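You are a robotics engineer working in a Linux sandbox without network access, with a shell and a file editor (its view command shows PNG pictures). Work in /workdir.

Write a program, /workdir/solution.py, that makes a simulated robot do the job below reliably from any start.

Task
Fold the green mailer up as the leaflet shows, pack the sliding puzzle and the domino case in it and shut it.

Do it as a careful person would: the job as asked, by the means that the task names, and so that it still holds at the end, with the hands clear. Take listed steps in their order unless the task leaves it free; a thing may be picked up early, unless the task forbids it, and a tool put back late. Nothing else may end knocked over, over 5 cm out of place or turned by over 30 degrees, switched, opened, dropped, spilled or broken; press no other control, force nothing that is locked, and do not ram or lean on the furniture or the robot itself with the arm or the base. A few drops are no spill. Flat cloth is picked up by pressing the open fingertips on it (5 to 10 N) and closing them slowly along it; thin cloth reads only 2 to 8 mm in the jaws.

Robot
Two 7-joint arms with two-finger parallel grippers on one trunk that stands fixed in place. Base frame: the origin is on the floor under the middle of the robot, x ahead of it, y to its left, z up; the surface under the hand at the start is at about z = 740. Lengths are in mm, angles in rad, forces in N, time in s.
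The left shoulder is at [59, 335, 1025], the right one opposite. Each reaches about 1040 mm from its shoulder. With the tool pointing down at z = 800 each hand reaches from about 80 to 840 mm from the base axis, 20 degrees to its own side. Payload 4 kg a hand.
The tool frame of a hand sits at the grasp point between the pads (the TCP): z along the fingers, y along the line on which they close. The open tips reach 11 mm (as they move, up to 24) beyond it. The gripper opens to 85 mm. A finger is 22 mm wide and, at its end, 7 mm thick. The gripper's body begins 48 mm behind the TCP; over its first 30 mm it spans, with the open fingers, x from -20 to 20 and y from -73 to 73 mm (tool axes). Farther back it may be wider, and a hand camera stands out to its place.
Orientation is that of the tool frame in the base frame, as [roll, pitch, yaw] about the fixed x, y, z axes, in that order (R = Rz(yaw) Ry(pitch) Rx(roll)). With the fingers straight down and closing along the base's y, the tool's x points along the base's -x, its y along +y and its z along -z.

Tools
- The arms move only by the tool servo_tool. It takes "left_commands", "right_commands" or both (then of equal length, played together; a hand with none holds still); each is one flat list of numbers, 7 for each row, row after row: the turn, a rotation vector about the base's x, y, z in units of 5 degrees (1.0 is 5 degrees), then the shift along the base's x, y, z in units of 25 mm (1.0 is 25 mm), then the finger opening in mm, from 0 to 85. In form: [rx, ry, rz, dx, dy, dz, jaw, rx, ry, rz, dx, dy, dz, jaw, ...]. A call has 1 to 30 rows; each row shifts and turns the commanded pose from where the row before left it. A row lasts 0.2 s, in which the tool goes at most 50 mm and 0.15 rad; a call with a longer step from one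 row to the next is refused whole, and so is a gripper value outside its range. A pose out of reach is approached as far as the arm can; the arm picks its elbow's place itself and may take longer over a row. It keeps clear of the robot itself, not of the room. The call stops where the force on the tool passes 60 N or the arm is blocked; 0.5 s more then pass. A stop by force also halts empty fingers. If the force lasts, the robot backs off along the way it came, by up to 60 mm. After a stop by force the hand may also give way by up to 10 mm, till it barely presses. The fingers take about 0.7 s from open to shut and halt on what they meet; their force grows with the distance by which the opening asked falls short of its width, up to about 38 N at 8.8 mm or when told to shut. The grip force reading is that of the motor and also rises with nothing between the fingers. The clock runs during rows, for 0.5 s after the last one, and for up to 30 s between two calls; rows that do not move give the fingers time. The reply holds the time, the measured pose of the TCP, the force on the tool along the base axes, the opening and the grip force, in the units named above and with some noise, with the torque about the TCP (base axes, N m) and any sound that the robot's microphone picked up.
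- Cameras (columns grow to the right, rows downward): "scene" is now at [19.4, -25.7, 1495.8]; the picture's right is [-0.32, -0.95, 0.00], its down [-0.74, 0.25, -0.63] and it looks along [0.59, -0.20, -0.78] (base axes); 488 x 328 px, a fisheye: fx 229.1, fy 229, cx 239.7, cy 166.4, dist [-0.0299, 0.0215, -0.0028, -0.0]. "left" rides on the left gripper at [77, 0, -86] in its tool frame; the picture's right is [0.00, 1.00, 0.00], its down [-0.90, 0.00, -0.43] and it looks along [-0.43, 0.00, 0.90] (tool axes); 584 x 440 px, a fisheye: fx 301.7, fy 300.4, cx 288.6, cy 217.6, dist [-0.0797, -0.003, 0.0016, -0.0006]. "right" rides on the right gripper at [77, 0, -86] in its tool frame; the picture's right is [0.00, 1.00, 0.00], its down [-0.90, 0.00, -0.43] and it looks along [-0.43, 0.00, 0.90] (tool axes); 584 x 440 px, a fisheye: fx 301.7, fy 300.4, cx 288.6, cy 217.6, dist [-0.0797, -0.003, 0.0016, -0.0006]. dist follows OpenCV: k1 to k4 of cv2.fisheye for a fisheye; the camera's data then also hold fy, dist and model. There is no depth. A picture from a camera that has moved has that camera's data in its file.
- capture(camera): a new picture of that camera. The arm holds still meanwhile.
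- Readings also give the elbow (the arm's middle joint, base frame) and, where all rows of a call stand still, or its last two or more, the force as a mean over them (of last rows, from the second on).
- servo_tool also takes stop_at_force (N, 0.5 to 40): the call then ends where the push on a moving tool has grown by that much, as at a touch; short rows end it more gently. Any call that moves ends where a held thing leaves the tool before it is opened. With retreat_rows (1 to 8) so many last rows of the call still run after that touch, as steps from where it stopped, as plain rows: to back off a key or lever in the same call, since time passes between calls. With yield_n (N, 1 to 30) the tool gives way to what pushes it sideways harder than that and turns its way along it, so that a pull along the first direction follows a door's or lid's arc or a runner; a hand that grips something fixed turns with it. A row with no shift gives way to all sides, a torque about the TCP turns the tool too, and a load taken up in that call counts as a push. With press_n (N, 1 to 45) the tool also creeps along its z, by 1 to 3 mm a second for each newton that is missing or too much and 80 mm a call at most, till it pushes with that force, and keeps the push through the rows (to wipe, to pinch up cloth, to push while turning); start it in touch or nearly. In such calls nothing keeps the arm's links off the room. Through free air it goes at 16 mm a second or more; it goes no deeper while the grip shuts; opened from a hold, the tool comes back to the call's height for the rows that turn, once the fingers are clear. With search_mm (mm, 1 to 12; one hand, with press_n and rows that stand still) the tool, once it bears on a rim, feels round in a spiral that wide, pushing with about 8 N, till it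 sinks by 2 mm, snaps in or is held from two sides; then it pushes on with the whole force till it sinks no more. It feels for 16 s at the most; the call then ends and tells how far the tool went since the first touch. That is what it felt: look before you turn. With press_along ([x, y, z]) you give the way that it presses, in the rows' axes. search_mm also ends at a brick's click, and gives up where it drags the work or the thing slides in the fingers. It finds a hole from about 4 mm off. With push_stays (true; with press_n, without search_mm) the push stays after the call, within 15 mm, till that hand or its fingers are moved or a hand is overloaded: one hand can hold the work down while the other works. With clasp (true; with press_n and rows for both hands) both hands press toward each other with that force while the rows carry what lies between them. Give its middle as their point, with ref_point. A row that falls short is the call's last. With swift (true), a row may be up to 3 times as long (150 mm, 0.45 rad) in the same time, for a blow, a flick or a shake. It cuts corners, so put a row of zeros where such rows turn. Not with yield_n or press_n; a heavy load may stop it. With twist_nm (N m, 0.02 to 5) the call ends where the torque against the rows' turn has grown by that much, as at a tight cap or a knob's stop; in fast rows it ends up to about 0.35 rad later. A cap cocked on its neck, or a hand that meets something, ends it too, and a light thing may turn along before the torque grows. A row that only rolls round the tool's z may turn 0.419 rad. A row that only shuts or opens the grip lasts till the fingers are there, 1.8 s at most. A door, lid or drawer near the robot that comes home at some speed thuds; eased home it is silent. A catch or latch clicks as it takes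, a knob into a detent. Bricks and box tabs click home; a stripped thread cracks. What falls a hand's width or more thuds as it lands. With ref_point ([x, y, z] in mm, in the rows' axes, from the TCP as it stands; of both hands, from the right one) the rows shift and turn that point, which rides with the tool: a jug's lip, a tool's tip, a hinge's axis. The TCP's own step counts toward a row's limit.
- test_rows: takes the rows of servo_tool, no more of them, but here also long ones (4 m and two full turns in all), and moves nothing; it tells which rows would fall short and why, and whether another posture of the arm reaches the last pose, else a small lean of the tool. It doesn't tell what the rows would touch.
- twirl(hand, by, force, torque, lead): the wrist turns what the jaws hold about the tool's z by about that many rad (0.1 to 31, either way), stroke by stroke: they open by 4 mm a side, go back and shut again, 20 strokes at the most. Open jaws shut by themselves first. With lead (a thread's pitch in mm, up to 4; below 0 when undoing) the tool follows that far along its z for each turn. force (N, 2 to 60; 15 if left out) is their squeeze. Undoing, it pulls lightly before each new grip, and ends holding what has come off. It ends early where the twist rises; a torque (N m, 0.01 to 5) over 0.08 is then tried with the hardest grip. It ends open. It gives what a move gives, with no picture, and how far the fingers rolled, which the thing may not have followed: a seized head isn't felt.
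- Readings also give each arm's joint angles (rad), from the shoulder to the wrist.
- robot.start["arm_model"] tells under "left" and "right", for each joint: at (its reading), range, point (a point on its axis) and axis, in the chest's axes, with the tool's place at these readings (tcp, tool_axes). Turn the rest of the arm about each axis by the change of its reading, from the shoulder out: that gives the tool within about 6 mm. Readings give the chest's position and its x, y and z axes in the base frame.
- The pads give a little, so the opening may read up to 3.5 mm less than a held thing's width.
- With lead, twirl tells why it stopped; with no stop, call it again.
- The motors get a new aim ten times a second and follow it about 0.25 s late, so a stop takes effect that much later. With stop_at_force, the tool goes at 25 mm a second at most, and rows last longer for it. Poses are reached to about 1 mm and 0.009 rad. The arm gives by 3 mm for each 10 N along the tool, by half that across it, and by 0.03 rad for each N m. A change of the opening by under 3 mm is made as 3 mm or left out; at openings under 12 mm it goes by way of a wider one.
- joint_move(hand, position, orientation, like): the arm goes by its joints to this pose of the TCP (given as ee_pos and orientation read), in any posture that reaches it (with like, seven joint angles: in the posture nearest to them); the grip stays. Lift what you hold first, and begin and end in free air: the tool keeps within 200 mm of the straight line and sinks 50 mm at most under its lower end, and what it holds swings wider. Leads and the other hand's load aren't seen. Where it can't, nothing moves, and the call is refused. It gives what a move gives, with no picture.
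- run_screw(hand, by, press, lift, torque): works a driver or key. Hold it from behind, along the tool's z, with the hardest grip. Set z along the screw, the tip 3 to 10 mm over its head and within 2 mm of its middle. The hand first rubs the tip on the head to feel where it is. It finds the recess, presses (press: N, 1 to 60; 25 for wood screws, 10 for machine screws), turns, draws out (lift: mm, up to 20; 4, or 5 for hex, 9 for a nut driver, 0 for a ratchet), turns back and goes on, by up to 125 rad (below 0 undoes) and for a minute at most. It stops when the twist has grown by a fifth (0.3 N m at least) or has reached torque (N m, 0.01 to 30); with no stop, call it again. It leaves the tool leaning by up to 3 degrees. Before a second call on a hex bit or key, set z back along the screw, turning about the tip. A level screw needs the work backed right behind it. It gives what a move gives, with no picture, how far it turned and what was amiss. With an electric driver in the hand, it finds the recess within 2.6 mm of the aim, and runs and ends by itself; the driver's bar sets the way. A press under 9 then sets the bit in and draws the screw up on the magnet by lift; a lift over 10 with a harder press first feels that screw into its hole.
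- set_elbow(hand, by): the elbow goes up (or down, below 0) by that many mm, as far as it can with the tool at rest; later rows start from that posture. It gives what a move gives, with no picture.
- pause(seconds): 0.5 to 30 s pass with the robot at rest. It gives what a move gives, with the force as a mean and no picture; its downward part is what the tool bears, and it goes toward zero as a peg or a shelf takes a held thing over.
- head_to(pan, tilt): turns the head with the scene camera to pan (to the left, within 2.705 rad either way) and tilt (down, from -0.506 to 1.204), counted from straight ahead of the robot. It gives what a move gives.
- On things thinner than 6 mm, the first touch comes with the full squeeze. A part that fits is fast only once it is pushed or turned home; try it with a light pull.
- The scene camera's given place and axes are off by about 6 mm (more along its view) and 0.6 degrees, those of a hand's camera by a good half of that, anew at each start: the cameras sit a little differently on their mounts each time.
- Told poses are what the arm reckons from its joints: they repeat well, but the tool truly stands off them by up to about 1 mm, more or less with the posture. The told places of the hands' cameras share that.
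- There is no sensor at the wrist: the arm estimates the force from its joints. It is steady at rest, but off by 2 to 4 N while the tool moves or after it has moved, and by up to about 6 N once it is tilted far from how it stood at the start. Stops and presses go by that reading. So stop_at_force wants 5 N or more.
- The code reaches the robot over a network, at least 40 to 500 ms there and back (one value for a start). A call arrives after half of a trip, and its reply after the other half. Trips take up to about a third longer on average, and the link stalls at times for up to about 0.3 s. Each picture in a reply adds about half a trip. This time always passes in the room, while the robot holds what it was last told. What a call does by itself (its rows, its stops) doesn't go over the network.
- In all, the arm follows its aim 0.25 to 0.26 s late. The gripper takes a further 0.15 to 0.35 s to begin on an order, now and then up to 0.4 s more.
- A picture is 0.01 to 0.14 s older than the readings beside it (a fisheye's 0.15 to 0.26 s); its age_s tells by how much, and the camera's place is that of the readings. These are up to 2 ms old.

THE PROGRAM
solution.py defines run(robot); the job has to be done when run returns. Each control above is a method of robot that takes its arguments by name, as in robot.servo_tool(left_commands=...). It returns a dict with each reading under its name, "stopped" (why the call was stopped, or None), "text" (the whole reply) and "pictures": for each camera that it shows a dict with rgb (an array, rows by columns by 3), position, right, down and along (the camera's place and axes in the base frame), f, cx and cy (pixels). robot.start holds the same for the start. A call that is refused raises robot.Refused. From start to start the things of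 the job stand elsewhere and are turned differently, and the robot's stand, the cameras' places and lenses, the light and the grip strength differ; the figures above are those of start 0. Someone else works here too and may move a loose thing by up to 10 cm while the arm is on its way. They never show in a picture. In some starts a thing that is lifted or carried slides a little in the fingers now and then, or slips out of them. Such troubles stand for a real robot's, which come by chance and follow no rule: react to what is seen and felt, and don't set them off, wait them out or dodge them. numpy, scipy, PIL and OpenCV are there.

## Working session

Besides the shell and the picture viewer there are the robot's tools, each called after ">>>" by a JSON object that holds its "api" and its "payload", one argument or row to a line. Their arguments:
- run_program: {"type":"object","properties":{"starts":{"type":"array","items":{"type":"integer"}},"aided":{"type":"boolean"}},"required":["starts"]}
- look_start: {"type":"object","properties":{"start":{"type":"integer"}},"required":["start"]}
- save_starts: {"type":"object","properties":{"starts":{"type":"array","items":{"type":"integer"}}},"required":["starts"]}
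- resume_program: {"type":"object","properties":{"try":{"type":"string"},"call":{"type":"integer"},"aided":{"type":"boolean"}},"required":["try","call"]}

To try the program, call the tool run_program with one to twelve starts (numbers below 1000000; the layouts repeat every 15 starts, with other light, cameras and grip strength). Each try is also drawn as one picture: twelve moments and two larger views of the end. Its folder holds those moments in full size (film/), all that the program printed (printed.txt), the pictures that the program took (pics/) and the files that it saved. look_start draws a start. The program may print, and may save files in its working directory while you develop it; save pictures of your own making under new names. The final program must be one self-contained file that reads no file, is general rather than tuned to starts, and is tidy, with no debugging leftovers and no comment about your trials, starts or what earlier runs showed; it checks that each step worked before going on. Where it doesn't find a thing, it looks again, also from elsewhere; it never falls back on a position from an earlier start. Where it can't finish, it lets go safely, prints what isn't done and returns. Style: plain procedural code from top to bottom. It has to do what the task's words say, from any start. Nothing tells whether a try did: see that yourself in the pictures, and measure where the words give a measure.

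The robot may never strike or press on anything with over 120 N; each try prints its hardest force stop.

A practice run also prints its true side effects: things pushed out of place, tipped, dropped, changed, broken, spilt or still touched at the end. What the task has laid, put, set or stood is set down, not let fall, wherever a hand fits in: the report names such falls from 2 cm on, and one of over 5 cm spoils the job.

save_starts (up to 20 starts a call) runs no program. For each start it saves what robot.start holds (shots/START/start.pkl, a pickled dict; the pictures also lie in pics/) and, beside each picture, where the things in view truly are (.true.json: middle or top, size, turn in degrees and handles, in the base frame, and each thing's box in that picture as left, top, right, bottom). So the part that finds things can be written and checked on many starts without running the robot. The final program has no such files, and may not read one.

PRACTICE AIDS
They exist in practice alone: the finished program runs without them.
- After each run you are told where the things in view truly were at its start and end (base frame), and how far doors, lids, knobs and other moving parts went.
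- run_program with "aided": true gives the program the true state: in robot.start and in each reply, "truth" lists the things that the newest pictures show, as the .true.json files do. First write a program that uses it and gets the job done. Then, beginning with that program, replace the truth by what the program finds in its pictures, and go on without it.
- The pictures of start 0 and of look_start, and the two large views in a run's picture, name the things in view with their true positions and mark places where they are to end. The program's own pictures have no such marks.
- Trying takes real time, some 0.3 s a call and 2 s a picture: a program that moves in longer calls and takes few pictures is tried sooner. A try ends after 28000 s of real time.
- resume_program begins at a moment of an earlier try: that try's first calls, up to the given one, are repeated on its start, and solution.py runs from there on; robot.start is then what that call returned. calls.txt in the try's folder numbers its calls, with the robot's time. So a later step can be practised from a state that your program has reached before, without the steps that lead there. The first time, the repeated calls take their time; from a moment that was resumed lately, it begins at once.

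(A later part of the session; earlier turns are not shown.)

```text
truly, parts that move: green mailer left front ear turns from 90 (shut) to 0 (open) degrees: -0 at the start, -29.1 to 162.2 on the way, 89.5 at the end; green mailer left outer wall turns from 90 (shut) to 0 (open) degrees: -0 at the start, -0 to 90.3 on the way, 89.6 at the end; green mailer front wall turns from 90 (shut) to 0 (open) degrees: 0 at the start, 0 to 147.3 on the way, 89.3 at the end; green mailer left wall top turns from 90 (shut) to 0 (open) degrees: 0 at the start, -0.4 to 98.6 on the way, 92.9 at the end; green mailer left inner wall turns from 90 (shut) to 0 (open) degrees: 0 at the start, 0 to 110.6 on the way, 86.5 at the end; green mailer left back ear turns from 90 (shut) to 0 (open) degrees: 0 at the start, -27.9 to 159.3 on the way, 89.5 at the end; green mailer right inner wall turns from 90 (shut) to 0 (open) degrees: 0 at the start, -0.1 to 115.9 on the way, 86.7 at the end; green mailer right front ear turns from 90 (shut) to 0 (open) degrees: -0 at the start, -29.1 to 164.7 on the way, 89.5 at the end
Trouble: the puzzle doesn't slide aside
The mailer is folded, packed and shut.

start 14013: the program ran to its end; ended at 1062 s after 417 calls; force stops 0; side effects: none; picture: runs/062_start14013/film.png
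truly, at the start (base frame, mm): green mailer middle [529.0, 142.0, 741.0], turned -67.0 degrees; sliding puzzle middle [551.0, -152.0, 754.0], turned 159.0 degrees; green mailer inside top [533.0, 144.0, 743.0], turned -67.0 degrees; domino case middle [506.0, -247.0, 754.0], turned 152.0 degrees; green mailer left back ear middle [565.0, 275.0, 741.0], turned to 0.0 degrees (shut 90.0, open 0.0); green mailer left outer wall middle [483.0, 253.0, 741.0], turned to -0.0 degrees (shut 90.0, open 0.0); green mailer left wall top middle [469.0, 285.0, 741.0], turned to 0.0 degrees (shut 90.0, open 0.0); green mailer left lid wing middle [648.0, 301.0, 741.0], turned to 0.0 degrees (shut 90.0, open 0.0); green mailer left inner wall middle [456.0, 317.0, 741.0], turned to 0.0 degrees (shut 90.0, open 0.0); green mailer back wall middle [609.0, 176.0, 741.0], turned to -0.0 degrees (shut 90.0, open 0.0); green mailer lid middle [687.0, 208.0, 741.0], turned to -0.0 degrees (shut 90.0, open 0.0); green mailer left front ear middle [409.0, 210.0, 741.0], turned to -0.0 degrees (shut 90.0, open 0.0); order board middle [527.0, -202.0, 742.0], turned 155.0 degrees; green mailer front wall middle [450.0, 109.0, 741.0], turned to 0.0 degrees (shut 90.0, open 0.0); green mailer tuck flap middle [761.0, 239.0, 741.0], turned to -0.0 degrees (shut 90.0, open 0.0); green mailer right back ear middle [649.0, 74.0, 741.0], turned to 0.0 degrees (shut 90.0, open 0.0)
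truly, at the end (base frame, mm): green mailer middle [575.0, 160.0, 741.0], turned -90.0 degrees; sliding puzzle middle [575.0, 125.0, 752.0], turned -91.0 degrees; green mailer inside top [579.0, 160.0, 743.0], turned -90.0 degrees; domino case middle [578.0, 195.0, 752.0], turned -90.0 degrees; order board middle [524.0, -202.0, 742.0], turned 156.0 degrees; green mailer right wall top middle [575.0, 75.0, 804.0], turned to 91.2 degrees (shut 90.0, open 0.0); green mailer left wall top middle [576.0, 246.0, 804.0], turned to 93.5 degrees (shut 90.0, open 0.0); green mailer right outer wall middle [574.0, 72.0, 773.0], turned to 89.6 degrees (shut 90.0, open 0.0); green mailer left outer wall middle [576.0, 249.0, 773.0], turned to 89.6 degrees (shut 90.0, open 0.0); green mailer right inner wall middle [575.0, 79.0, 773.0], turned to 88.2 degrees (shut 90.0, open 0.0); green mailer right lid wing middle [576.0, 85.0, 779.0], turned to 94.9 degrees (shut 90.0, open 0.0); green mailer left inner wall middle [576.0, 242.0, 773.0], turned to 85.8 degrees (shut 90.0, open 0.0); green mailer left lid wing middle [577.0, 235.0, 779.0], turned to 95.4 degrees (shut 90.0, open 0.0); green mailer lid middle [575.0, 160.0, 802.0], turned to 91.3 degrees (shut 90.0, open 0.0); green mailer back wall middle [629.0, 160.0, 773.0], turned to 91.1 degrees (shut 90.0, open 0.0); green mailer tuck flap middle [523.0, 161.0, 772.0], turned to 88.3 degrees (shut 90.0, open 0.0)
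truly, parts that move: green mailer left back ear turns from 90 (shut) to 0 (open) degrees: 0 at the start, -27.9 to 158 on the way, 89.5 at the end; green mailer left outer wall turns from 90 (shut) to 0 (open) degrees: -0 at the start, -0 to 90.4 on the way, 89.6 at the end; green mailer left wall top turns from 90 (shut) to 0 (open) degrees: 0 at the start, -0.3 to 99.2 on the way, 93.5 at the end; green mailer left lid wing turns from 90 (shut) to 0 (open) degrees: 0 at the start, 0 to 164.9 on the way, 95.4 at the end; green mailer left inner wall turns from 90 (shut) to 0 (open) degrees: 0 at the start, 0 to 105.9 on the way, 85.8 at the end; green mailer back wall turns from 90 (shut) to 0 (open) degrees: -0 at the start, -0 to 146.6 on the way, 91.1 at the end; green mailer lid turns from 90 (shut) to 0 (open) degrees: -0 at the start, -16 to 91.3 on the way, 91.3 at the end; green mailer left front ear turns from 90 (shut) to 0 (open) degrees: -0 at the start, -19.7 to 165.7 on the way, 89.5 at the end
The mailer is folded, packed and shut.

start 15014: the program ran to its end; ended at 1122 s after 422 calls; force stops 0; side effects: none; picture: runs/062_start15014/film.png
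truly, at the start (base frame, mm): green mailer middle [592.0, 217.0, 741.0], turned -112.0 degrees; sliding puzzle middle [663.0, -59.0, 754.0], turned 158.0 degrees; green mailer inside top [596.0, 215.0, 743.0], turned -112.0 degrees; domino case middle [617.0, -153.0, 754.0], turned 151.0 degrees; order board middle [639.0, -108.0, 742.0], turned 154.0 degrees; green mailer right inner wall middle [521.0, 41.0, 741.0], turned to 0.0 degrees (shut 90.0, open 0.0); green mailer right wall top middle [534.0, 73.0, 741.0], turned to 0.0 degrees (shut 90.0, open 0.0); green mailer right outer wall middle [547.0, 106.0, 741.0], turned to -0.0 degrees (shut 90.0, open 0.0); green mailer right back ear middle [630.0, 84.0, 741.0], turned to 0.0 degrees (shut 90.0, open 0.0); green mailer front wall middle [513.0, 249.0, 741.0], turned to 0.0 degrees (shut 90.0, open 0.0); green mailer right lid wing middle [713.0, 60.0, 741.0], turned to 0.0 degrees (shut 90.0, open 0.0); green mailer right front ear middle [473.0, 147.0, 741.0], turned to -0.0 degrees (shut 90.0, open 0.0); green mailer left front ear middle [554.0, 350.0, 741.0], turned to -0.0 degrees (shut 90.0, open 0.0); green mailer left outer wall middle [637.0, 328.0, 741.0], turned to -0.0 degrees (shut 90.0, open 0.0); green mailer left wall top middle [650.0, 361.0, 741.0], turned to 0.0 degrees (shut 90.0, open 0.0); green mailer back wall middle [672.0, 185.0, 741.0], turned to -0.0 degrees (shut 90.0, open 0.0)
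truly, at the end (base frame, mm): green mailer middle [576.0, 160.0, 741.0], turned -91.0 degrees; sliding puzzle middle [579.0, 123.0, 752.0], turned 89.0 degrees; green mailer inside top [580.0, 160.0, 743.0], turned -91.0 degrees; domino case middle [577.0, 197.0, 752.0], turned -90.0 degrees; order board middle [639.0, -108.0, 742.0], turned 154.0 degrees; green mailer right wall top middle [575.0, 75.0, 804.0], turned to 91.2 degrees (shut 90.0, open 0.0); green mailer left wall top middle [577.0, 245.0, 804.0], turned to 93.7 degrees (shut 90.0, open 0.0); green mailer right outer wall middle [575.0, 72.0, 773.0], turned to 89.6 degrees (shut 90.0, open 0.0); green mailer left outer wall middle [577.0, 249.0, 773.0], turned to 89.6 degrees (shut 90.0, open 0.0); green mailer right inner wall middle [575.0, 79.0, 773.0], turned to 88.2 degrees (shut 90.0, open 0.0); green mailer left lid wing middle [578.0, 235.0, 779.0], turned to 94.4 degrees (shut 90.0, open 0.0); green mailer right lid wing middle [576.0, 85.0, 779.0], turned to 95.5 degrees (shut 90.0, open 0.0); green mailer left inner wall middle [577.0, 242.0, 773.0], turned to 85.7 degrees (shut 90.0, open 0.0); green mailer lid middle [576.0, 160.0, 803.0], turned to 91.1 degrees (shut 90.0, open 0.0); green mailer back wall middle [630.0, 160.0, 773.0], turned to 91.1 degrees (shut 90.0, open 0.0); green mailer tuck flap middle [524.0, 161.0, 773.0], turned to 88.5 degrees (shut 90.0, open 0.0)
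truly, parts that move: green mailer right inner wall turns from 90 (shut) to 0 (open) degrees: 0 at the start, -0.1 to 109.7 on the way, 88.2 at the end; green mailer right wall top turns from 90 (shut) to 0 (open) degrees: 0 at the start, -0.1 to 92.3 on the way, 91.2 at the end; green mailer right outer wall turns from 90 (shut) to 0 (open) degrees: -0 at the start, -0 to 90.5 on the way, 89.6 at the end; green mailer right back ear turns from 90 (shut) to 0 (open) degrees: 0 at the start, -11.5 to 158.8 on the way, 89.5 at the end; green mailer front wall turns from 90 (shut) to 0 (open) degrees: 0 at the start, 0 to 144.3 on the way, 89.3 at the end; green mailer right lid wing turns from 90 (shut) to 0 (open) degrees: 0 at the start, 0 to 164.8 on the way, 95.5 at the end; green mailer right front ear turns from 90 (shut) to 0 (open) degrees: -0 at the start, -21.9 to 165 on the way, 89.5 at the end; green mailer left front ear turns from 90 (shut) to 0 (open) degrees: -0 at the start, -21.9 to 166.7 on the way, 89.5 at the end
The mailer is folded, packed and shut.

start 16015: the program ran to its end; ended at 1055 s after 416 calls; force stops 0; side effects: none; picture: runs/062_start16015/film.png
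truly, at the start (base frame, mm): green mailer middle [570.0, 79.0, 741.0], turned -84.0 degrees; sliding puzzle middle [645.0, -267.0, 754.0], turned -89.0 degrees; green mailer inside top [574.0, 79.0, 743.0], turned -84.0 degrees; domino case middle [749.0, -273.0, 754.0], turned -96.0 degrees; green mailer left front ear middle [475.0, 179.0, 741.0], turned to -0.0 degrees (shut 90.0, open 0.0); green mailer left outer wall middle [558.0, 198.0, 741.0], turned to -0.0 degrees (shut 90.0, open 0.0); green mailer front wall middle [485.0, 70.0, 741.0], turned to 0.0 degrees (shut 90.0, open 0.0); green mailer left wall top middle [555.0, 233.0, 741.0], turned to 0.0 degrees (shut 90.0, open 0.0); green mailer left back ear middle [643.0, 195.0, 741.0], turned to 0.0 degrees (shut 90.0, open 0.0); green mailer back wall middle [656.0, 87.0, 741.0], turned to -0.0 degrees (shut 90.0, open 0.0); green mailer left inner wall middle [551.0, 267.0, 741.0], turned to 0.0 degrees (shut 90.0, open 0.0); green mailer right front ear middle [496.0, -38.0, 741.0], turned to -0.0 degrees (shut 90.0, open 0.0); green mailer right outer wall middle [582.0, -41.0, 741.0], turned to -0.0 degrees (shut 90.0, open 0.0); green mailer right back ear middle [665.0, -22.0, 741.0], turned to 0.0 degrees (shut 90.0, open 0.0); green mailer left lid wing middle [730.0, 195.0, 741.0], turned to 0.0 degrees (shut 90.0, open 0.0); green mailer lid middle [739.0, 95.0, 741.0], turned to -0.0 degrees (shut 90.0, open 0.0)
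truly, at the end (base frame, mm): green mailer middle [574.0, 162.0, 741.0], turned -90.0 degrees; sliding puzzle middle [583.0, 127.0, 752.0], turned -89.0 degrees; green mailer inside top [578.0, 162.0, 743.0], turned -90.0 degrees; domino case middle [576.0, 197.0, 752.0], turned -89.0 degrees; green mailer right wall top middle [574.0, 76.0, 804.0], turned to 93.5 degrees (shut 90.0, open 0.0); green mailer left wall top middle [573.0, 247.0, 804.0], turned to 93.6 degrees (shut 90.0, open 0.0); green mailer right outer wall middle [574.0, 73.0, 773.0], turned to 89.6 degrees (shut 90.0, open 0.0); order board middle [701.0, -269.0, 742.0], turned -94.0 degrees; green mailer left outer wall middle [573.0, 250.0, 773.0], turned to 89.6 degrees (shut 90.0, open 0.0); green mailer right lid wing middle [575.0, 87.0, 780.0], turned to 95.2 degrees (shut 90.0, open 0.0); green mailer right inner wall middle [574.0, 80.0, 773.0], turned to 85.9 degrees (shut 90.0, open 0.0); green mailer left inner wall middle [573.0, 243.0, 773.0], turned to 85.7 degrees (shut 90.0, open 0.0); green mailer left lid wing middle [574.0, 236.0, 780.0], turned to 97.0 degrees (shut 90.0, open 0.0); green mailer lid middle [574.0, 162.0, 803.0], turned to 90.3 degrees (shut 90.0, open 0.0); green mailer back wall middle [627.0, 162.0, 773.0], turned to 91.1 degrees (shut 90.0, open 0.0); green mailer tuck flap middle [522.0, 161.0, 774.0], turned to 89.3 degrees (shut 90.0, open 0.0)
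truly, parts that move: green mailer left front ear turns from 90 (shut) to 0 (open) degrees: -0 at the start, -17.8 to 165.1 on the way, 89.5 at the end; green mailer left outer wall turns from 90 (shut) to 0 (open) degrees: -0 at the start, -0 to 90.4 on the way, 89.6 at the end; green mailer front wall turns from 90 (shut) to 0 (open) degrees: 0 at the start, 0 to 142.7 on the way, 89.2 at the end; green mailer left wall top turns from 90 (shut) to 0 (open) degrees: 0 at the start, -0.5 to 98.7 on the way, 93.6 at the end; green mailer left back ear turns from 90 (shut) to 0 (open) degrees: 0 at the start, -27.9 to 158.1 on the way, 89.5 at the end; green mailer back wall turns from 90 (shut) to 0 (open) degrees: -0 at the start, -0 to 146.7 on the way, 91.1 at the end; green mailer left inner wall turns from 90 (shut) to 0 (open) degrees: 0 at the start, 0 to 107.6 on the way, 85.7 at the end; green mailer right front ear turns from 90 (shut) to 0 (open) degrees: -0 at the start, -17.8 to 165.2 on the way, 89.5 at the end
The mailer is folded, packed and shut.

start 17016: the program ran to its end; ended at 1099 s after 412 calls; force stops 0; side effects: none; picture: runs/062_start17016/film.png
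truly, at the start (base frame, mm): green mailer middle [618.0, 194.0, 741.0], turned -84.0 degrees; sliding puzzle middle [571.0, -150.0, 754.0], turned -158.0 degrees; green mailer inside top [622.0, 194.0, 743.0], turned -84.0 degrees; domino case middle [604.0, -250.0, 754.0], turned -165.0 degrees; order board middle [588.0, -202.0, 742.0], turned -162.0 degrees; green mailer left front ear middle [523.0, 294.0, 741.0], turned to -0.0 degrees (shut 90.0, open 0.0); green mailer front wall middle [533.0, 186.0, 741.0], turned to 0.0 degrees (shut 90.0, open 0.0); green mailer left outer wall middle [607.0, 313.0, 741.0], turned to -0.0 degrees (shut 90.0, open 0.0); green mailer left wall top middle [603.0, 348.0, 741.0], turned to 0.0 degrees (shut 90.0, open 0.0); green mailer left inner wall middle [600.0, 382.0, 741.0], turned to 0.0 degrees (shut 90.0, open 0.0); green mailer right inner wall middle [636.0, 6.0, 741.0], turned to 0.0 degrees (shut 90.0, open 0.0); green mailer right front ear middle [544.0, 77.0, 741.0], turned to -0.0 degrees (shut 90.0, open 0.0); green mailer left back ear middle [692.0, 311.0, 741.0], turned to 0.0 degrees (shut 90.0, open 0.0); green mailer right wall top middle [633.0, 40.0, 741.0], turned to 0.0 degrees (shut 90.0, open 0.0); green mailer back wall middle [704.0, 202.0, 741.0], turned to -0.0 degrees (shut 90.0, open 0.0); green mailer right outer wall middle [630.0, 74.0, 741.0], turned to -0.0 degrees (shut 90.0, open 0.0)
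truly, at the end (base frame, mm): green mailer middle [564.0, 162.0, 741.0], turned -87.0 degrees; sliding puzzle middle [580.0, 127.0, 752.0], turned -86.0 degrees; green mailer inside top [568.0, 162.0, 743.0], turned -87.0 degrees; domino case middle [570.0, 199.0, 752.0], turned -85.0 degrees; order board middle [589.0, -202.0, 742.0], turned -162.0 degrees; green mailer right wall top middle [569.0, 77.0, 804.0], turned to 92.8 degrees (shut 90.0, open 0.0); green mailer left wall top middle [560.0, 247.0, 804.0], turned to 93.6 degrees (shut 90.0, open 0.0); green mailer right outer wall middle [569.0, 73.0, 773.0], turned to 89.6 degrees (shut 90.0, open 0.0); green mailer right lid wing middle [569.0, 86.0, 779.0], turned to 93.8 degrees (shut 90.0, open 0.0); green mailer right inner wall middle [568.0, 80.0, 773.0], turned to 86.5 degrees (shut 90.0, open 0.0); green mailer left outer wall middle [560.0, 250.0, 773.0], turned to 89.6 degrees (shut 90.0, open 0.0); green mailer left lid wing middle [562.0, 237.0, 779.0], turned to 93.6 degrees (shut 90.0, open 0.0); green mailer left inner wall middle [560.0, 243.0, 773.0], turned to 85.7 degrees (shut 90.0, open 0.0); green mailer lid middle [565.0, 162.0, 802.0], turned to 91.2 degrees (shut 90.0, open 0.0); green mailer back wall middle [618.0, 164.0, 773.0], turned to 91.1 degrees (shut 90.0, open 0.0); green mailer tuck flap middle [512.0, 159.0, 772.0], turned to 88.4 degrees (shut 90.0, open 0.0)
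truly, parts that move: green mailer left front ear turns from 90 (shut) to 0 (open) degrees: -0 at the start, -24.4 to 160.5 on the way, 89.5 at the end; green mailer front wall turns from 90 (shut) to 0 (open) degrees: 0 at the start, 0 to 145.2 on the way, 89.2 at the end; green mailer left outer wall turns from 90 (shut) to 0 (open) degrees: -0 at the start, -0 to 90.4 on the way, 89.6 at the end; green mailer left wall top turns from 90 (shut) to 0 (open) degrees: 0 at the start, -0.5 to 99.1 on the way, 93.6 at the end; green mailer left inner wall turns from 90 (shut) to 0 (open) degrees: 0 at the start, 0 to 102.5 on the way, 85.7 at the end; green mailer right inner wall turns from 90 (shut) to 0 (open) degrees: 0 at the start, -0.1 to 109.2 on the way, 86.5 at the end; green mailer right front ear turns from 90 (shut) to 0 (open) degrees: -0 at the start, -24.4 to 166.1 on the way, 89.5 at the end; green mailer left back ear turns from 90 (shut) to 0 (open) degrees: 0 at the start, -27.9 to 161.5 on the way, 89.5 at the end
The mailer is folded, packed and shut.

start 18017: the program ran to its end; ended at 1200 s after 450 calls; force stops 0; side effects: none; picture: runs/062_start18017/film.png
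truly, at the start (base frame, mm): green mailer middle [534.0, 79.0, 741.0], turned -69.0 degrees; sliding puzzle middle [510.0, -245.0, 754.0], turned -151.0 degrees; green mailer inside top [538.0, 80.0, 743.0], turned -69.0 degrees; domino case middle [554.0, -341.0, 754.0], turned -158.0 degrees; order board middle [533.0, -295.0, 742.0], turned -155.0 degrees; green mailer right inner wall middle [601.0, -98.0, 741.0], turned to 0.0 degrees (shut 90.0, open 0.0); green mailer right front ear middle [493.0, -53.0, 741.0], turned to -0.0 degrees (shut 90.0, open 0.0); green mailer right wall top middle [589.0, -66.0, 741.0], turned to 0.0 degrees (shut 90.0, open 0.0); green mailer front wall middle [454.0, 48.0, 741.0], turned to 0.0 degrees (shut 90.0, open 0.0); green mailer right outer wall middle [576.0, -34.0, 741.0], turned to -0.0 degrees (shut 90.0, open 0.0); green mailer left front ear middle [416.0, 150.0, 741.0], turned to -0.0 degrees (shut 90.0, open 0.0); green mailer left outer wall middle [491.0, 191.0, 741.0], turned to -0.0 degrees (shut 90.0, open 0.0); green mailer left wall top middle [479.0, 223.0, 741.0], turned to 0.0 degrees (shut 90.0, open 0.0); green mailer back wall middle [614.0, 109.0, 741.0], turned to -0.0 degrees (shut 90.0, open 0.0); green mailer left inner wall middle [467.0, 255.0, 741.0], turned to 0.0 degrees (shut 90.0, open 0.0); green mailer left back ear middle [574.0, 211.0, 741.0], turned to 0.0 degrees (shut 90.0, open 0.0)
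truly, at the end (base frame, mm): green mailer middle [574.0, 159.0, 741.0], turned -89.0 degrees; sliding puzzle middle [581.0, 124.0, 752.0], turned -88.0 degrees; green mailer inside top [578.0, 159.0, 743.0], turned -89.0 degrees; domino case middle [580.0, 194.0, 752.0], turned -87.0 degrees; green mailer right wall top middle [575.0, 73.0, 804.0], turned to 93.5 degrees (shut 90.0, open 0.0); green mailer left wall top middle [572.0, 244.0, 804.0], turned to 93.6 degrees (shut 90.0, open 0.0); green mailer right outer wall middle [575.0, 70.0, 773.0], turned to 89.6 degrees (shut 90.0, open 0.0); order board middle [533.0, -296.0, 742.0], turned -155.0 degrees; green mailer left outer wall middle [572.0, 247.0, 773.0], turned to 89.6 degrees (shut 90.0, open 0.0); green mailer right inner wall middle [575.0, 77.0, 773.0], turned to 85.8 degrees (shut 90.0, open 0.0); green mailer right lid wing middle [576.0, 84.0, 779.0], turned to 95.8 degrees (shut 90.0, open 0.0); green mailer left inner wall middle [572.0, 240.0, 773.0], turned to 85.7 degrees (shut 90.0, open 0.0); green mailer left lid wing middle [573.0, 233.0, 779.0], turned to 95.8 degrees (shut 90.0, open 0.0); green mailer lid middle [574.0, 159.0, 803.0], turned to 91.0 degrees (shut 90.0, open 0.0); green mailer back wall middle [628.0, 160.0, 773.0], turned to 91.1 degrees (shut 90.0, open 0.0); green mailer tuck flap middle [522.0, 158.0, 773.0], turned to 88.6 degrees (shut 90.0, open 0.0)
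truly, parts that move: green mailer right inner wall turns from 90 (shut) to 0 (open) degrees: 0 at the start, -0.1 to 109.9 on the way, 85.8 at the end; green mailer right front ear turns from 90 (shut) to 0 (open) degrees: -0 at the start, -25.4 to 165.4 on the way, 89.8 at the end; green mailer right wall top turns from 90 (shut) to 0 (open) degrees: 0 at the start, -0.1 to 94.9 on the way, 93.5 at the end; green mailer front wall turns from 90 (shut) to 0 (open) degrees: 0 at the start, 0 to 145.5 on the way, 89.3 at the end; green mailer right outer wall turns from 90 (shut) to 0 (open) degrees: -0 at the start, -0 to 90.5 on the way, 89.6 at the end; green mailer left front ear turns from 90 (shut) to 0 (open) degrees: -0 at the start, -25.4 to 160.5 on the way, 89.5 at the end; green mailer left outer wall turns from 90 (shut) to 0 (open) degrees: -0 at the start, -0 to 90.4 on the way, 89.6 at the end; green mailer left wall top turns from 90 (shut) to 0 (open) degrees: 0 at the start, -0.4 to 99 on the way, 93.6 at the end
The mailer is folded, packed and shut.

start 19018: the program ran to its end; ended at 1002 s after 434 calls; force stops 0; side effects: none; picture: runs/062_start19018/film.png
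truly, at the start (base frame, mm): green mailer middle [593.0, 260.0, 741.0], turned -105.0 degrees; sliding puzzle middle [735.0, -13.0, 754.0], turned -144.0 degrees; green mailer inside top [597.0, 259.0, 743.0], turned -105.0 degrees; domino case middle [790.0, -101.0, 754.0], turned -151.0 degrees; green mailer front wall middle [510.0, 282.0, 741.0], turned to 0.0 degrees (shut 90.0, open 0.0); green mailer right front ear middle [484.0, 176.0, 741.0], turned to -0.0 degrees (shut 90.0, open 0.0); green mailer left front ear middle [539.0, 387.0, 741.0], turned to -0.0 degrees (shut 90.0, open 0.0); green mailer right outer wall middle [563.0, 144.0, 741.0], turned to -0.0 degrees (shut 90.0, open 0.0); green mailer right wall top middle [554.0, 110.0, 741.0], turned to 0.0 degrees (shut 90.0, open 0.0); green mailer left outer wall middle [624.0, 376.0, 741.0], turned to -0.0 degrees (shut 90.0, open 0.0); green mailer back wall middle [676.0, 238.0, 741.0], turned to -0.0 degrees (shut 90.0, open 0.0); green mailer right inner wall middle [545.0, 77.0, 741.0], turned to 0.0 degrees (shut 90.0, open 0.0); green mailer left wall top middle [633.0, 410.0, 741.0], turned to 0.0 degrees (shut 90.0, open 0.0); green mailer right back ear middle [647.0, 133.0, 741.0], turned to 0.0 degrees (shut 90.0, open 0.0); green mailer left inner wall middle [641.0, 443.0, 741.0], turned to 0.0 degrees (shut 90.0, open 0.0); green mailer left back ear middle [703.0, 344.0, 741.0], turned to 0.0 degrees (shut 90.0, open 0.0)
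truly, at the end (base frame, mm): green mailer middle [575.0, 162.0, 741.0], turned -90.0 degrees; sliding puzzle middle [582.0, 128.0, 752.0], turned -179.0 degrees; green mailer inside top [579.0, 162.0, 743.0], turned -90.0 degrees; domino case middle [576.0, 199.0, 752.0], turned -88.0 degrees; green mailer left wall top middle [574.0, 248.0, 804.0], turned to 92.1 degrees (shut 90.0, open 0.0); green mailer right wall top middle [576.0, 77.0, 804.0], turned to 93.3 degrees (shut 90.0, open 0.0); green mailer left outer wall middle [574.0, 251.0, 773.0], turned to 89.6 degrees (shut 90.0, open 0.0); green mailer right outer wall middle [576.0, 74.0, 773.0], turned to 89.6 degrees (shut 90.0, open 0.0); green mailer left inner wall middle [574.0, 244.0, 773.0], turned to 87.3 degrees (shut 90.0, open 0.0); green mailer left lid wing middle [575.0, 238.0, 779.0], turned to 94.4 degrees (shut 90.0, open 0.0); green mailer right inner wall middle [575.0, 81.0, 773.0], turned to 86.1 degrees (shut 90.0, open 0.0); green mailer right lid wing middle [577.0, 88.0, 779.0], turned to 95.7 degrees (shut 90.0, open 0.0); order board middle [765.0, -60.0, 742.0], turned -148.0 degrees; green mailer lid middle [575.0, 162.0, 802.0], turned to 91.3 degrees (shut 90.0, open 0.0); green mailer back wall middle [629.0, 163.0, 773.0], turned to 91.1 degrees (shut 90.0, open 0.0); green mailer tuck flap middle [523.0, 162.0, 772.0], turned to 88.3 degrees (shut 90.0, open 0.0)
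truly, parts that move: green mailer front wall turns from 90 (shut) to 0 (open) degrees: 0 at the start, 0 to 142.8 on the way, 89.3 at the end; green mailer right front ear turns from 90 (shut) to 0 (open) degrees: -0 at the start, -18 to 163.8 on the way, 89.5 at the end; green mailer left front ear turns from 90 (shut) to 0 (open) degrees: -0 at the start, -18 to 160.5 on the way, 89.5 at the end; green mailer right outer wall turns from 90 (shut) to 0 (open) degrees: -0 at the start, -0 to 90.4 on the way, 89.6 at the end; green mailer right wall top turns from 90 (shut) to 0 (open) degrees: 0 at the start, 0 to 94.3 on the way, 93.3 at the end; green mailer left outer wall turns from 90 (shut) to 0 (open) degrees: -0 at the start, -0 to 90.3 on the way, 89.6 at the end; green mailer back wall turns from 90 (shut) to 0 (open) degrees: -0 at the start, -0 to 146.6 on the way, 91.1 at the end; green mailer right inner wall turns from 90 (shut) to 0 (open) degrees: 0 at the start, -0.1 to 102.2 on the way, 86.1 at the end
The mailer is folded, packed and shut.

start 20019: the program ran to its end; ended at 1064 s after 413 calls; force stops 0; side effects: none; picture: runs/062_start20019/film.png
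truly, at the start (base frame, mm): green mailer middle [612.0, 146.0, 741.0], turned -85.0 degrees; sliding puzzle middle [638.0, -201.0, 754.0], turned -71.0 degrees; green mailer inside top [616.0, 146.0, 743.0], turned -85.0 degrees; domino case middle [740.0, -174.0, 754.0], turned -78.0 degrees; green mailer left front ear middle [519.0, 247.0, 741.0], turned to -0.0 degrees (shut 90.0, open 0.0); order board middle [692.0, -187.0, 742.0], turned -75.0 degrees; green mailer left outer wall middle [602.0, 265.0, 741.0], turned to -0.0 degrees (shut 90.0, open 0.0); green mailer front wall middle [527.0, 138.0, 741.0], turned to -0.0 degrees (shut 90.0, open 0.0); green mailer left wall top middle [599.0, 300.0, 741.0], turned to 0.0 degrees (shut 90.0, open 0.0); green mailer left inner wall middle [596.0, 334.0, 741.0], turned to 0.0 degrees (shut 90.0, open 0.0); green mailer right inner wall middle [628.0, -43.0, 741.0], turned to 0.0 degrees (shut 90.0, open 0.0); green mailer right wall top middle [626.0, -9.0, 741.0], turned to 0.0 degrees (shut 90.0, open 0.0); green mailer right front ear middle [537.0, 30.0, 741.0], turned to -0.0 degrees (shut 90.0, open 0.0); green mailer left back ear middle [687.0, 261.0, 741.0], turned to 0.0 degrees (shut 90.0, open 0.0); green mailer right outer wall middle [623.0, 26.0, 741.0], turned to -0.0 degrees (shut 90.0, open 0.0); green mailer back wall middle [698.0, 153.0, 741.0], turned to -0.0 degrees (shut 90.0, open 0.0)
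truly, at the end (base frame, mm): green mailer middle [581.0, 159.0, 741.0], turned -90.0 degrees; sliding puzzle middle [587.0, 125.0, 752.0], turned -89.0 degrees; green mailer inside top [585.0, 159.0, 743.0], turned -90.0 degrees; domino case middle [587.0, 193.0, 752.0], turned -89.0 degrees; order board middle [692.0, -186.0, 742.0], turned -75.0 degrees; green mailer right wall top middle [581.0, 74.0, 804.0], turned to 92.9 degrees (shut 90.0, open 0.0); green mailer left wall top middle [580.0, 244.0, 804.0], turned to 93.6 degrees (shut 90.0, open 0.0); green mailer right outer wall middle [581.0, 71.0, 773.0], turned to 89.6 degrees (shut 90.0, open 0.0); green mailer left outer wall middle [580.0, 248.0, 773.0], turned to 89.6 degrees (shut 90.0, open 0.0); green mailer right inner wall middle [581.0, 78.0, 773.0], turned to 86.4 degrees (shut 90.0, open 0.0); green mailer right lid wing middle [582.0, 84.0, 779.0], turned to 95.8 degrees (shut 90.0, open 0.0); green mailer left inner wall middle [580.0, 240.0, 773.0], turned to 85.7 degrees (shut 90.0, open 0.0); green mailer left lid wing middle [581.0, 234.0, 779.0], turned to 95.0 degrees (shut 90.0, open 0.0); green mailer lid middle [581.0, 159.0, 802.0], turned to 91.3 degrees (shut 90.0, open 0.0); green mailer back wall middle [634.0, 159.0, 773.0], turned to 91.1 degrees (shut 90.0, open 0.0); green mailer tuck flap middle [529.0, 159.0, 772.0], turned to 88.3 degrees (shut 90.0, open 0.0)
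truly, parts that move: green mailer left front ear turns from 90 (shut) to 0 (open) degrees: -0 at the start, -19.4 to 162.9 on the way, 89.5 at the end; green mailer left outer wall turns from 90 (shut) to 0 (open) degrees: -0 at the start, -0 to 90.4 on the way, 89.6 at the end; green mailer front wall turns from 90 (shut) to 0 (open) degrees: -0 at the start, -0 to 143.3 on the way, 89.3 at the end; green mailer left wall top turns from 90 (shut) to 0 (open) degrees: 0 at the start, -0.5 to 99 on the way, 93.6 at the end; green mailer left inner wall turns from 90 (shut) to 0 (open) degrees: 0 at the start, 0 to 104.8 on the way, 85.7 at the end; green mailer right inner wall turns from 90 (shut) to 0 (open) degrees: 0 at the start, 0 to 109.8 on the way, 86.4 at the end; green mailer right wall top turns from 90 (shut) to 0 (open) degrees: 0 at the start, 0 to 94 on the way, 92.9 at the end; green mailer right front ear turns from 90 (shut) to 0 (open) degrees: -0 at the start, -19.4 to 163.1 on the way, 89.8 at the end
The mailer is folded, packed and shut.
```

```bash
cd /workdir && cmp solution.py final_062.py; for d in runs/062_*; do echo "${d:9} $(ls $d/pics/*.png | sed 's/.*_\(.\).*/\1/' | tr -d '\n')"; done; python3 - <<'E'
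import cv2,numpy as np,glob
fs=sorted(glob.glob('runs/062_start13012/pics/*.png'))
print(len(fs),[f.split('/')[-1][:5] for f in fs[26:]])
sel=[f for f in fs[30:] if 'right' in f][:24]
ims=[]
for f in sel:
    im=cv2.resize(cv2.imread(f),None,fx=0.45,fy=0.45); cv2.putText(im,f.split('/')[-1][:5],(5,16),0,0.55,(0,255,255),2); ims.append(im)
cv2.imwrite('/tmp/s.png',np.vstack([np.hstack(ims[i:i+6]) for i in (0,6,12,18)]))
E
```

```text
start11010 lrsllllrrrrrllllllllrlllrrrlllrrlrrrrrrrlrrrrlllrlrr
start12011 lrsllllrrrrrllllllllrlllrrrlllrrlrrrrrrrlrrrrlllrlrr
start13012 lrsllllrrrrrllllllllrlllrrrlllrrlrrrrrrrrrrrlrlrrrrrrrrrrrrlrrrrlllrlrr
start14013 lrsllllrrrrrlllllllrlllrrrlllrrlrrrrrrrlrrrrlllrlrr
start15014 lrsllllrrrrrllllllllrlllrrrlllrrlrrrrrrrlrrrrlllrlrr
start16015 lrsllllrrrrrlllllllrlllrrrlllrrlrrrrrrrlrrrrlllrlrr
start17016 lrsllllrrrrrlllllllrlllrrrlllrrlrrrrrrrlrrrrlllrlrr
start18017 lrsllllrrrrrlllllllrlllrrrlllrrlrrrrrlrrrrrlrrrrrrrlrrrrlllrlrr
start19018 lrsllllrrrrrlllllllrlllrrrlllrrlrrrrrrrlrrrrrrlrrrrlllrlrr
start20019 lrsllllrrrrrlllllllrlllrrrlllrrlrrrrrrrlrrrrlllrlrr
71 ['268_r', '283_l', '302_l', '315_l', '321_r', '323_r', '330_l', '334_r', '344_r', '345_r', '351_r', '352_r', '357_r', '358_r', '363_r', '364_r', '369_r', '370_r', '383_l', '390_r', '396_l', '402_r', '403_r', '412_r', '413_r', '421_r', '422_r', '430_r', '431_r', '436_r', '437_r', '441_r', '444_r', '450_l', '454_r', '464_r', '465_r', '473_r', '479_l', '493_l', '499_l', '516_r', '520_l', '535_r', '549_r']
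```

View /tmp/s.png

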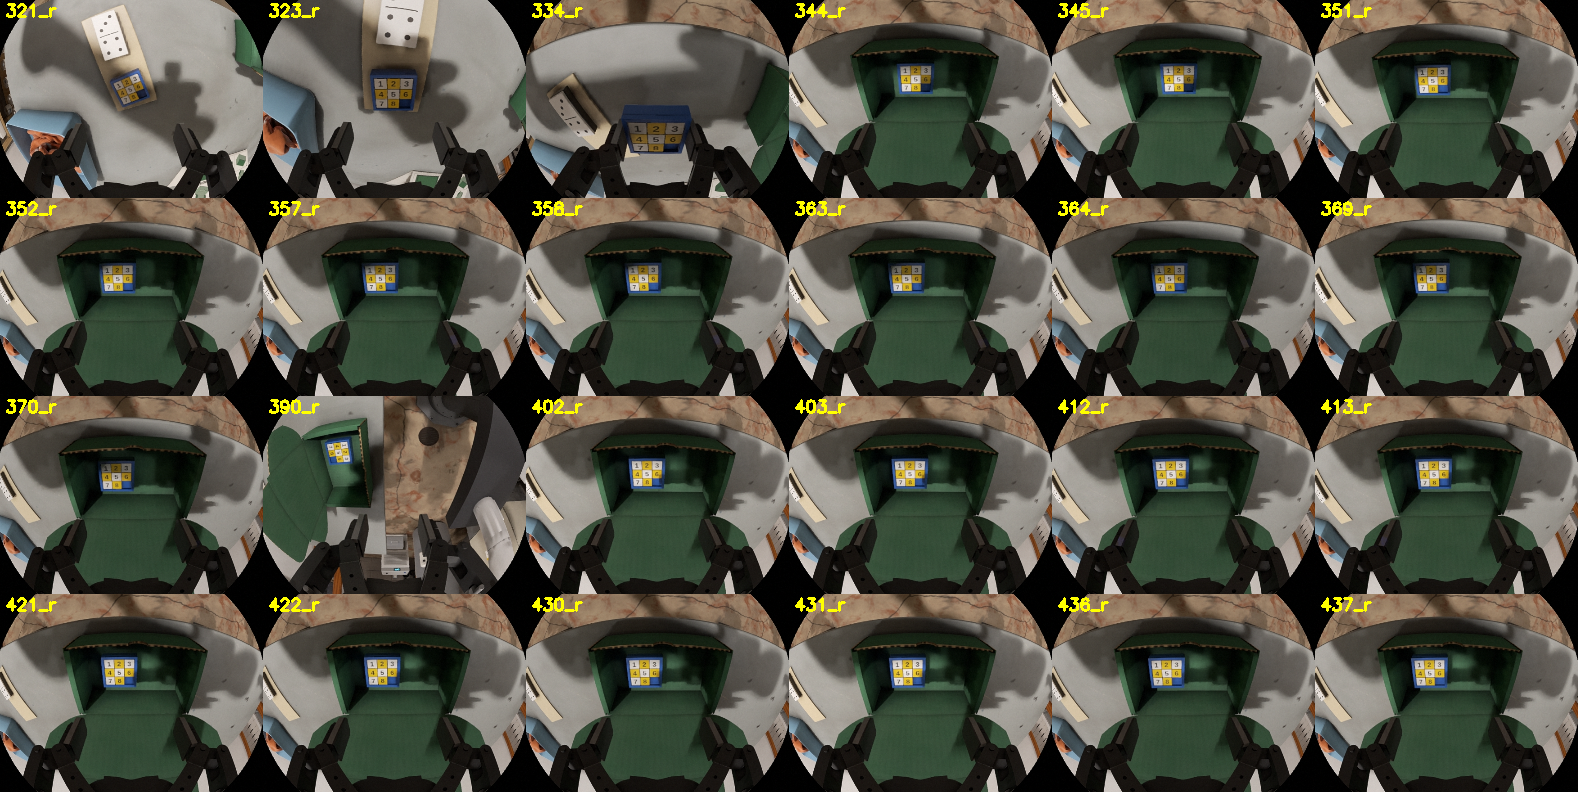

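```bash
cd /workdir && python3 - <<'E'
import cv2,numpy as np,glob
ims=[]
for d,a,n in (('runs/062_start18017',29,18),('runs/062_start19018',39,12)):
    fs=sorted(glob.glob(d+'/pics/*.png'))
    for f in [f for f in fs[a:] if 'right' in f][:n]:
        im=cv2.resize(cv2.imread(f),None,fx=0.42,fy=0.42); cv2.putText(im,d[-5:]+' '+f.split('/')[-1][:3],(5,16),0,0.55,(0,255,255),2); ims.append(im)
cv2.imwrite('/tmp/s.png',np.vstack([np.hstack(ims[i:i+6]) for i in range(0,30,6)]))
E
```

```text
(no output)
```

View /tmp/s.png

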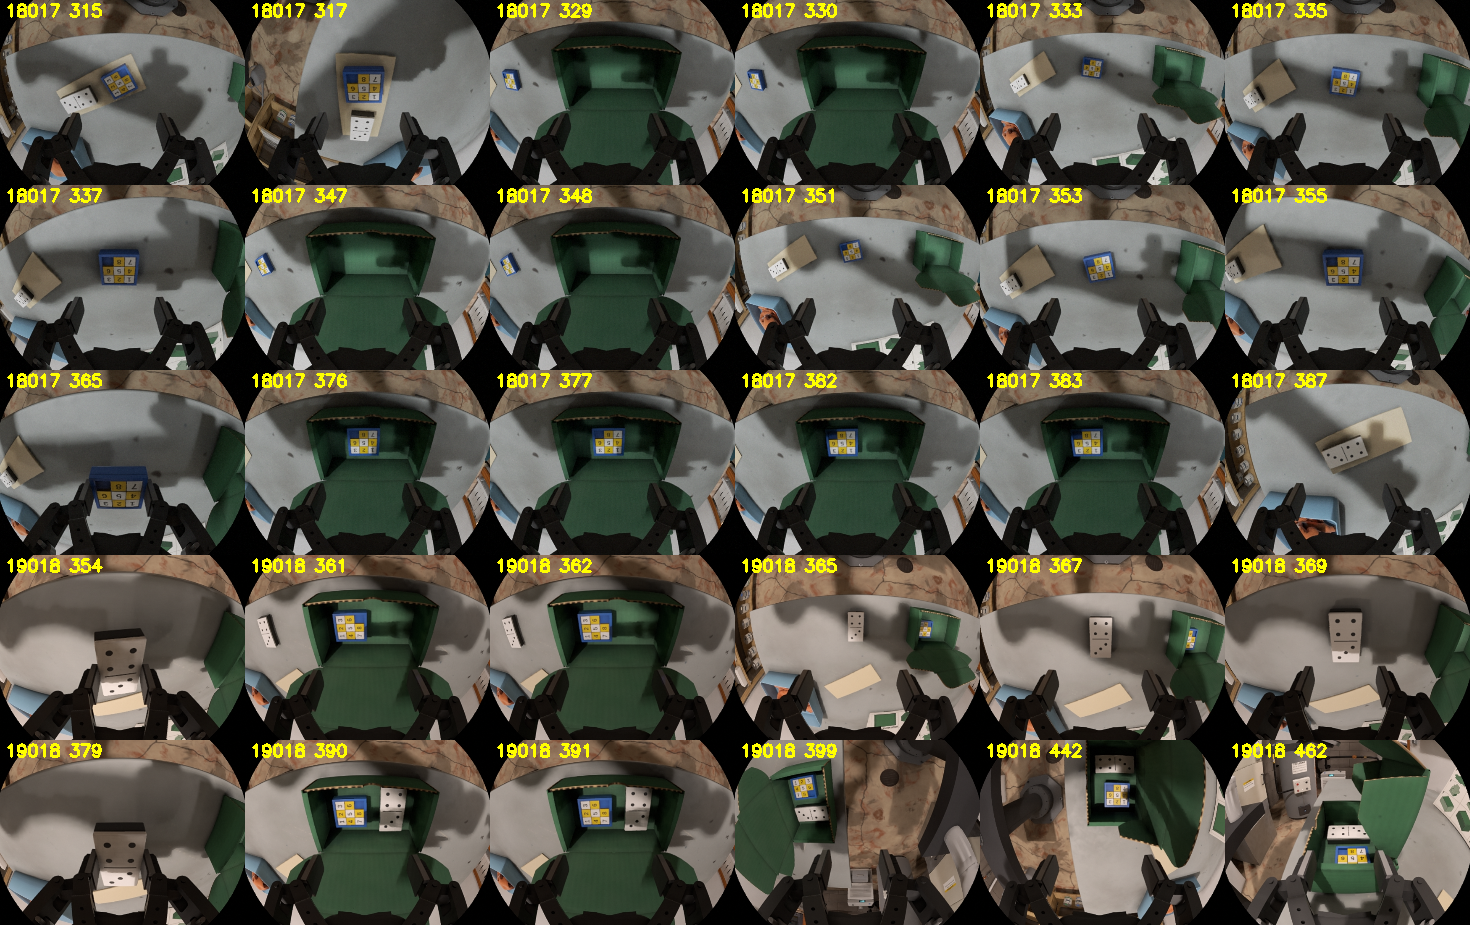

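View /workdir/runs/062_start11010/film.png

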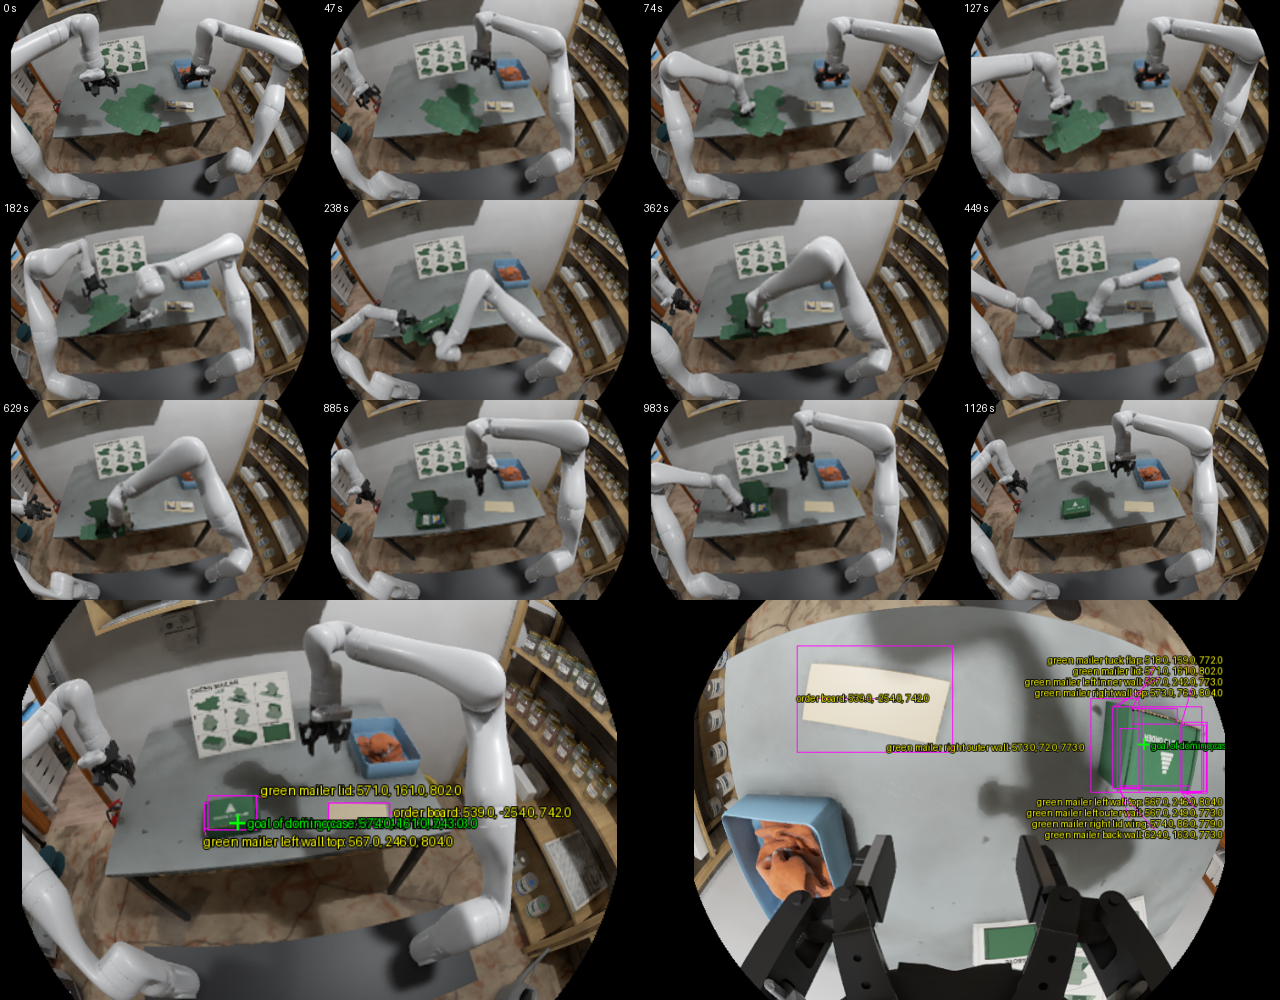

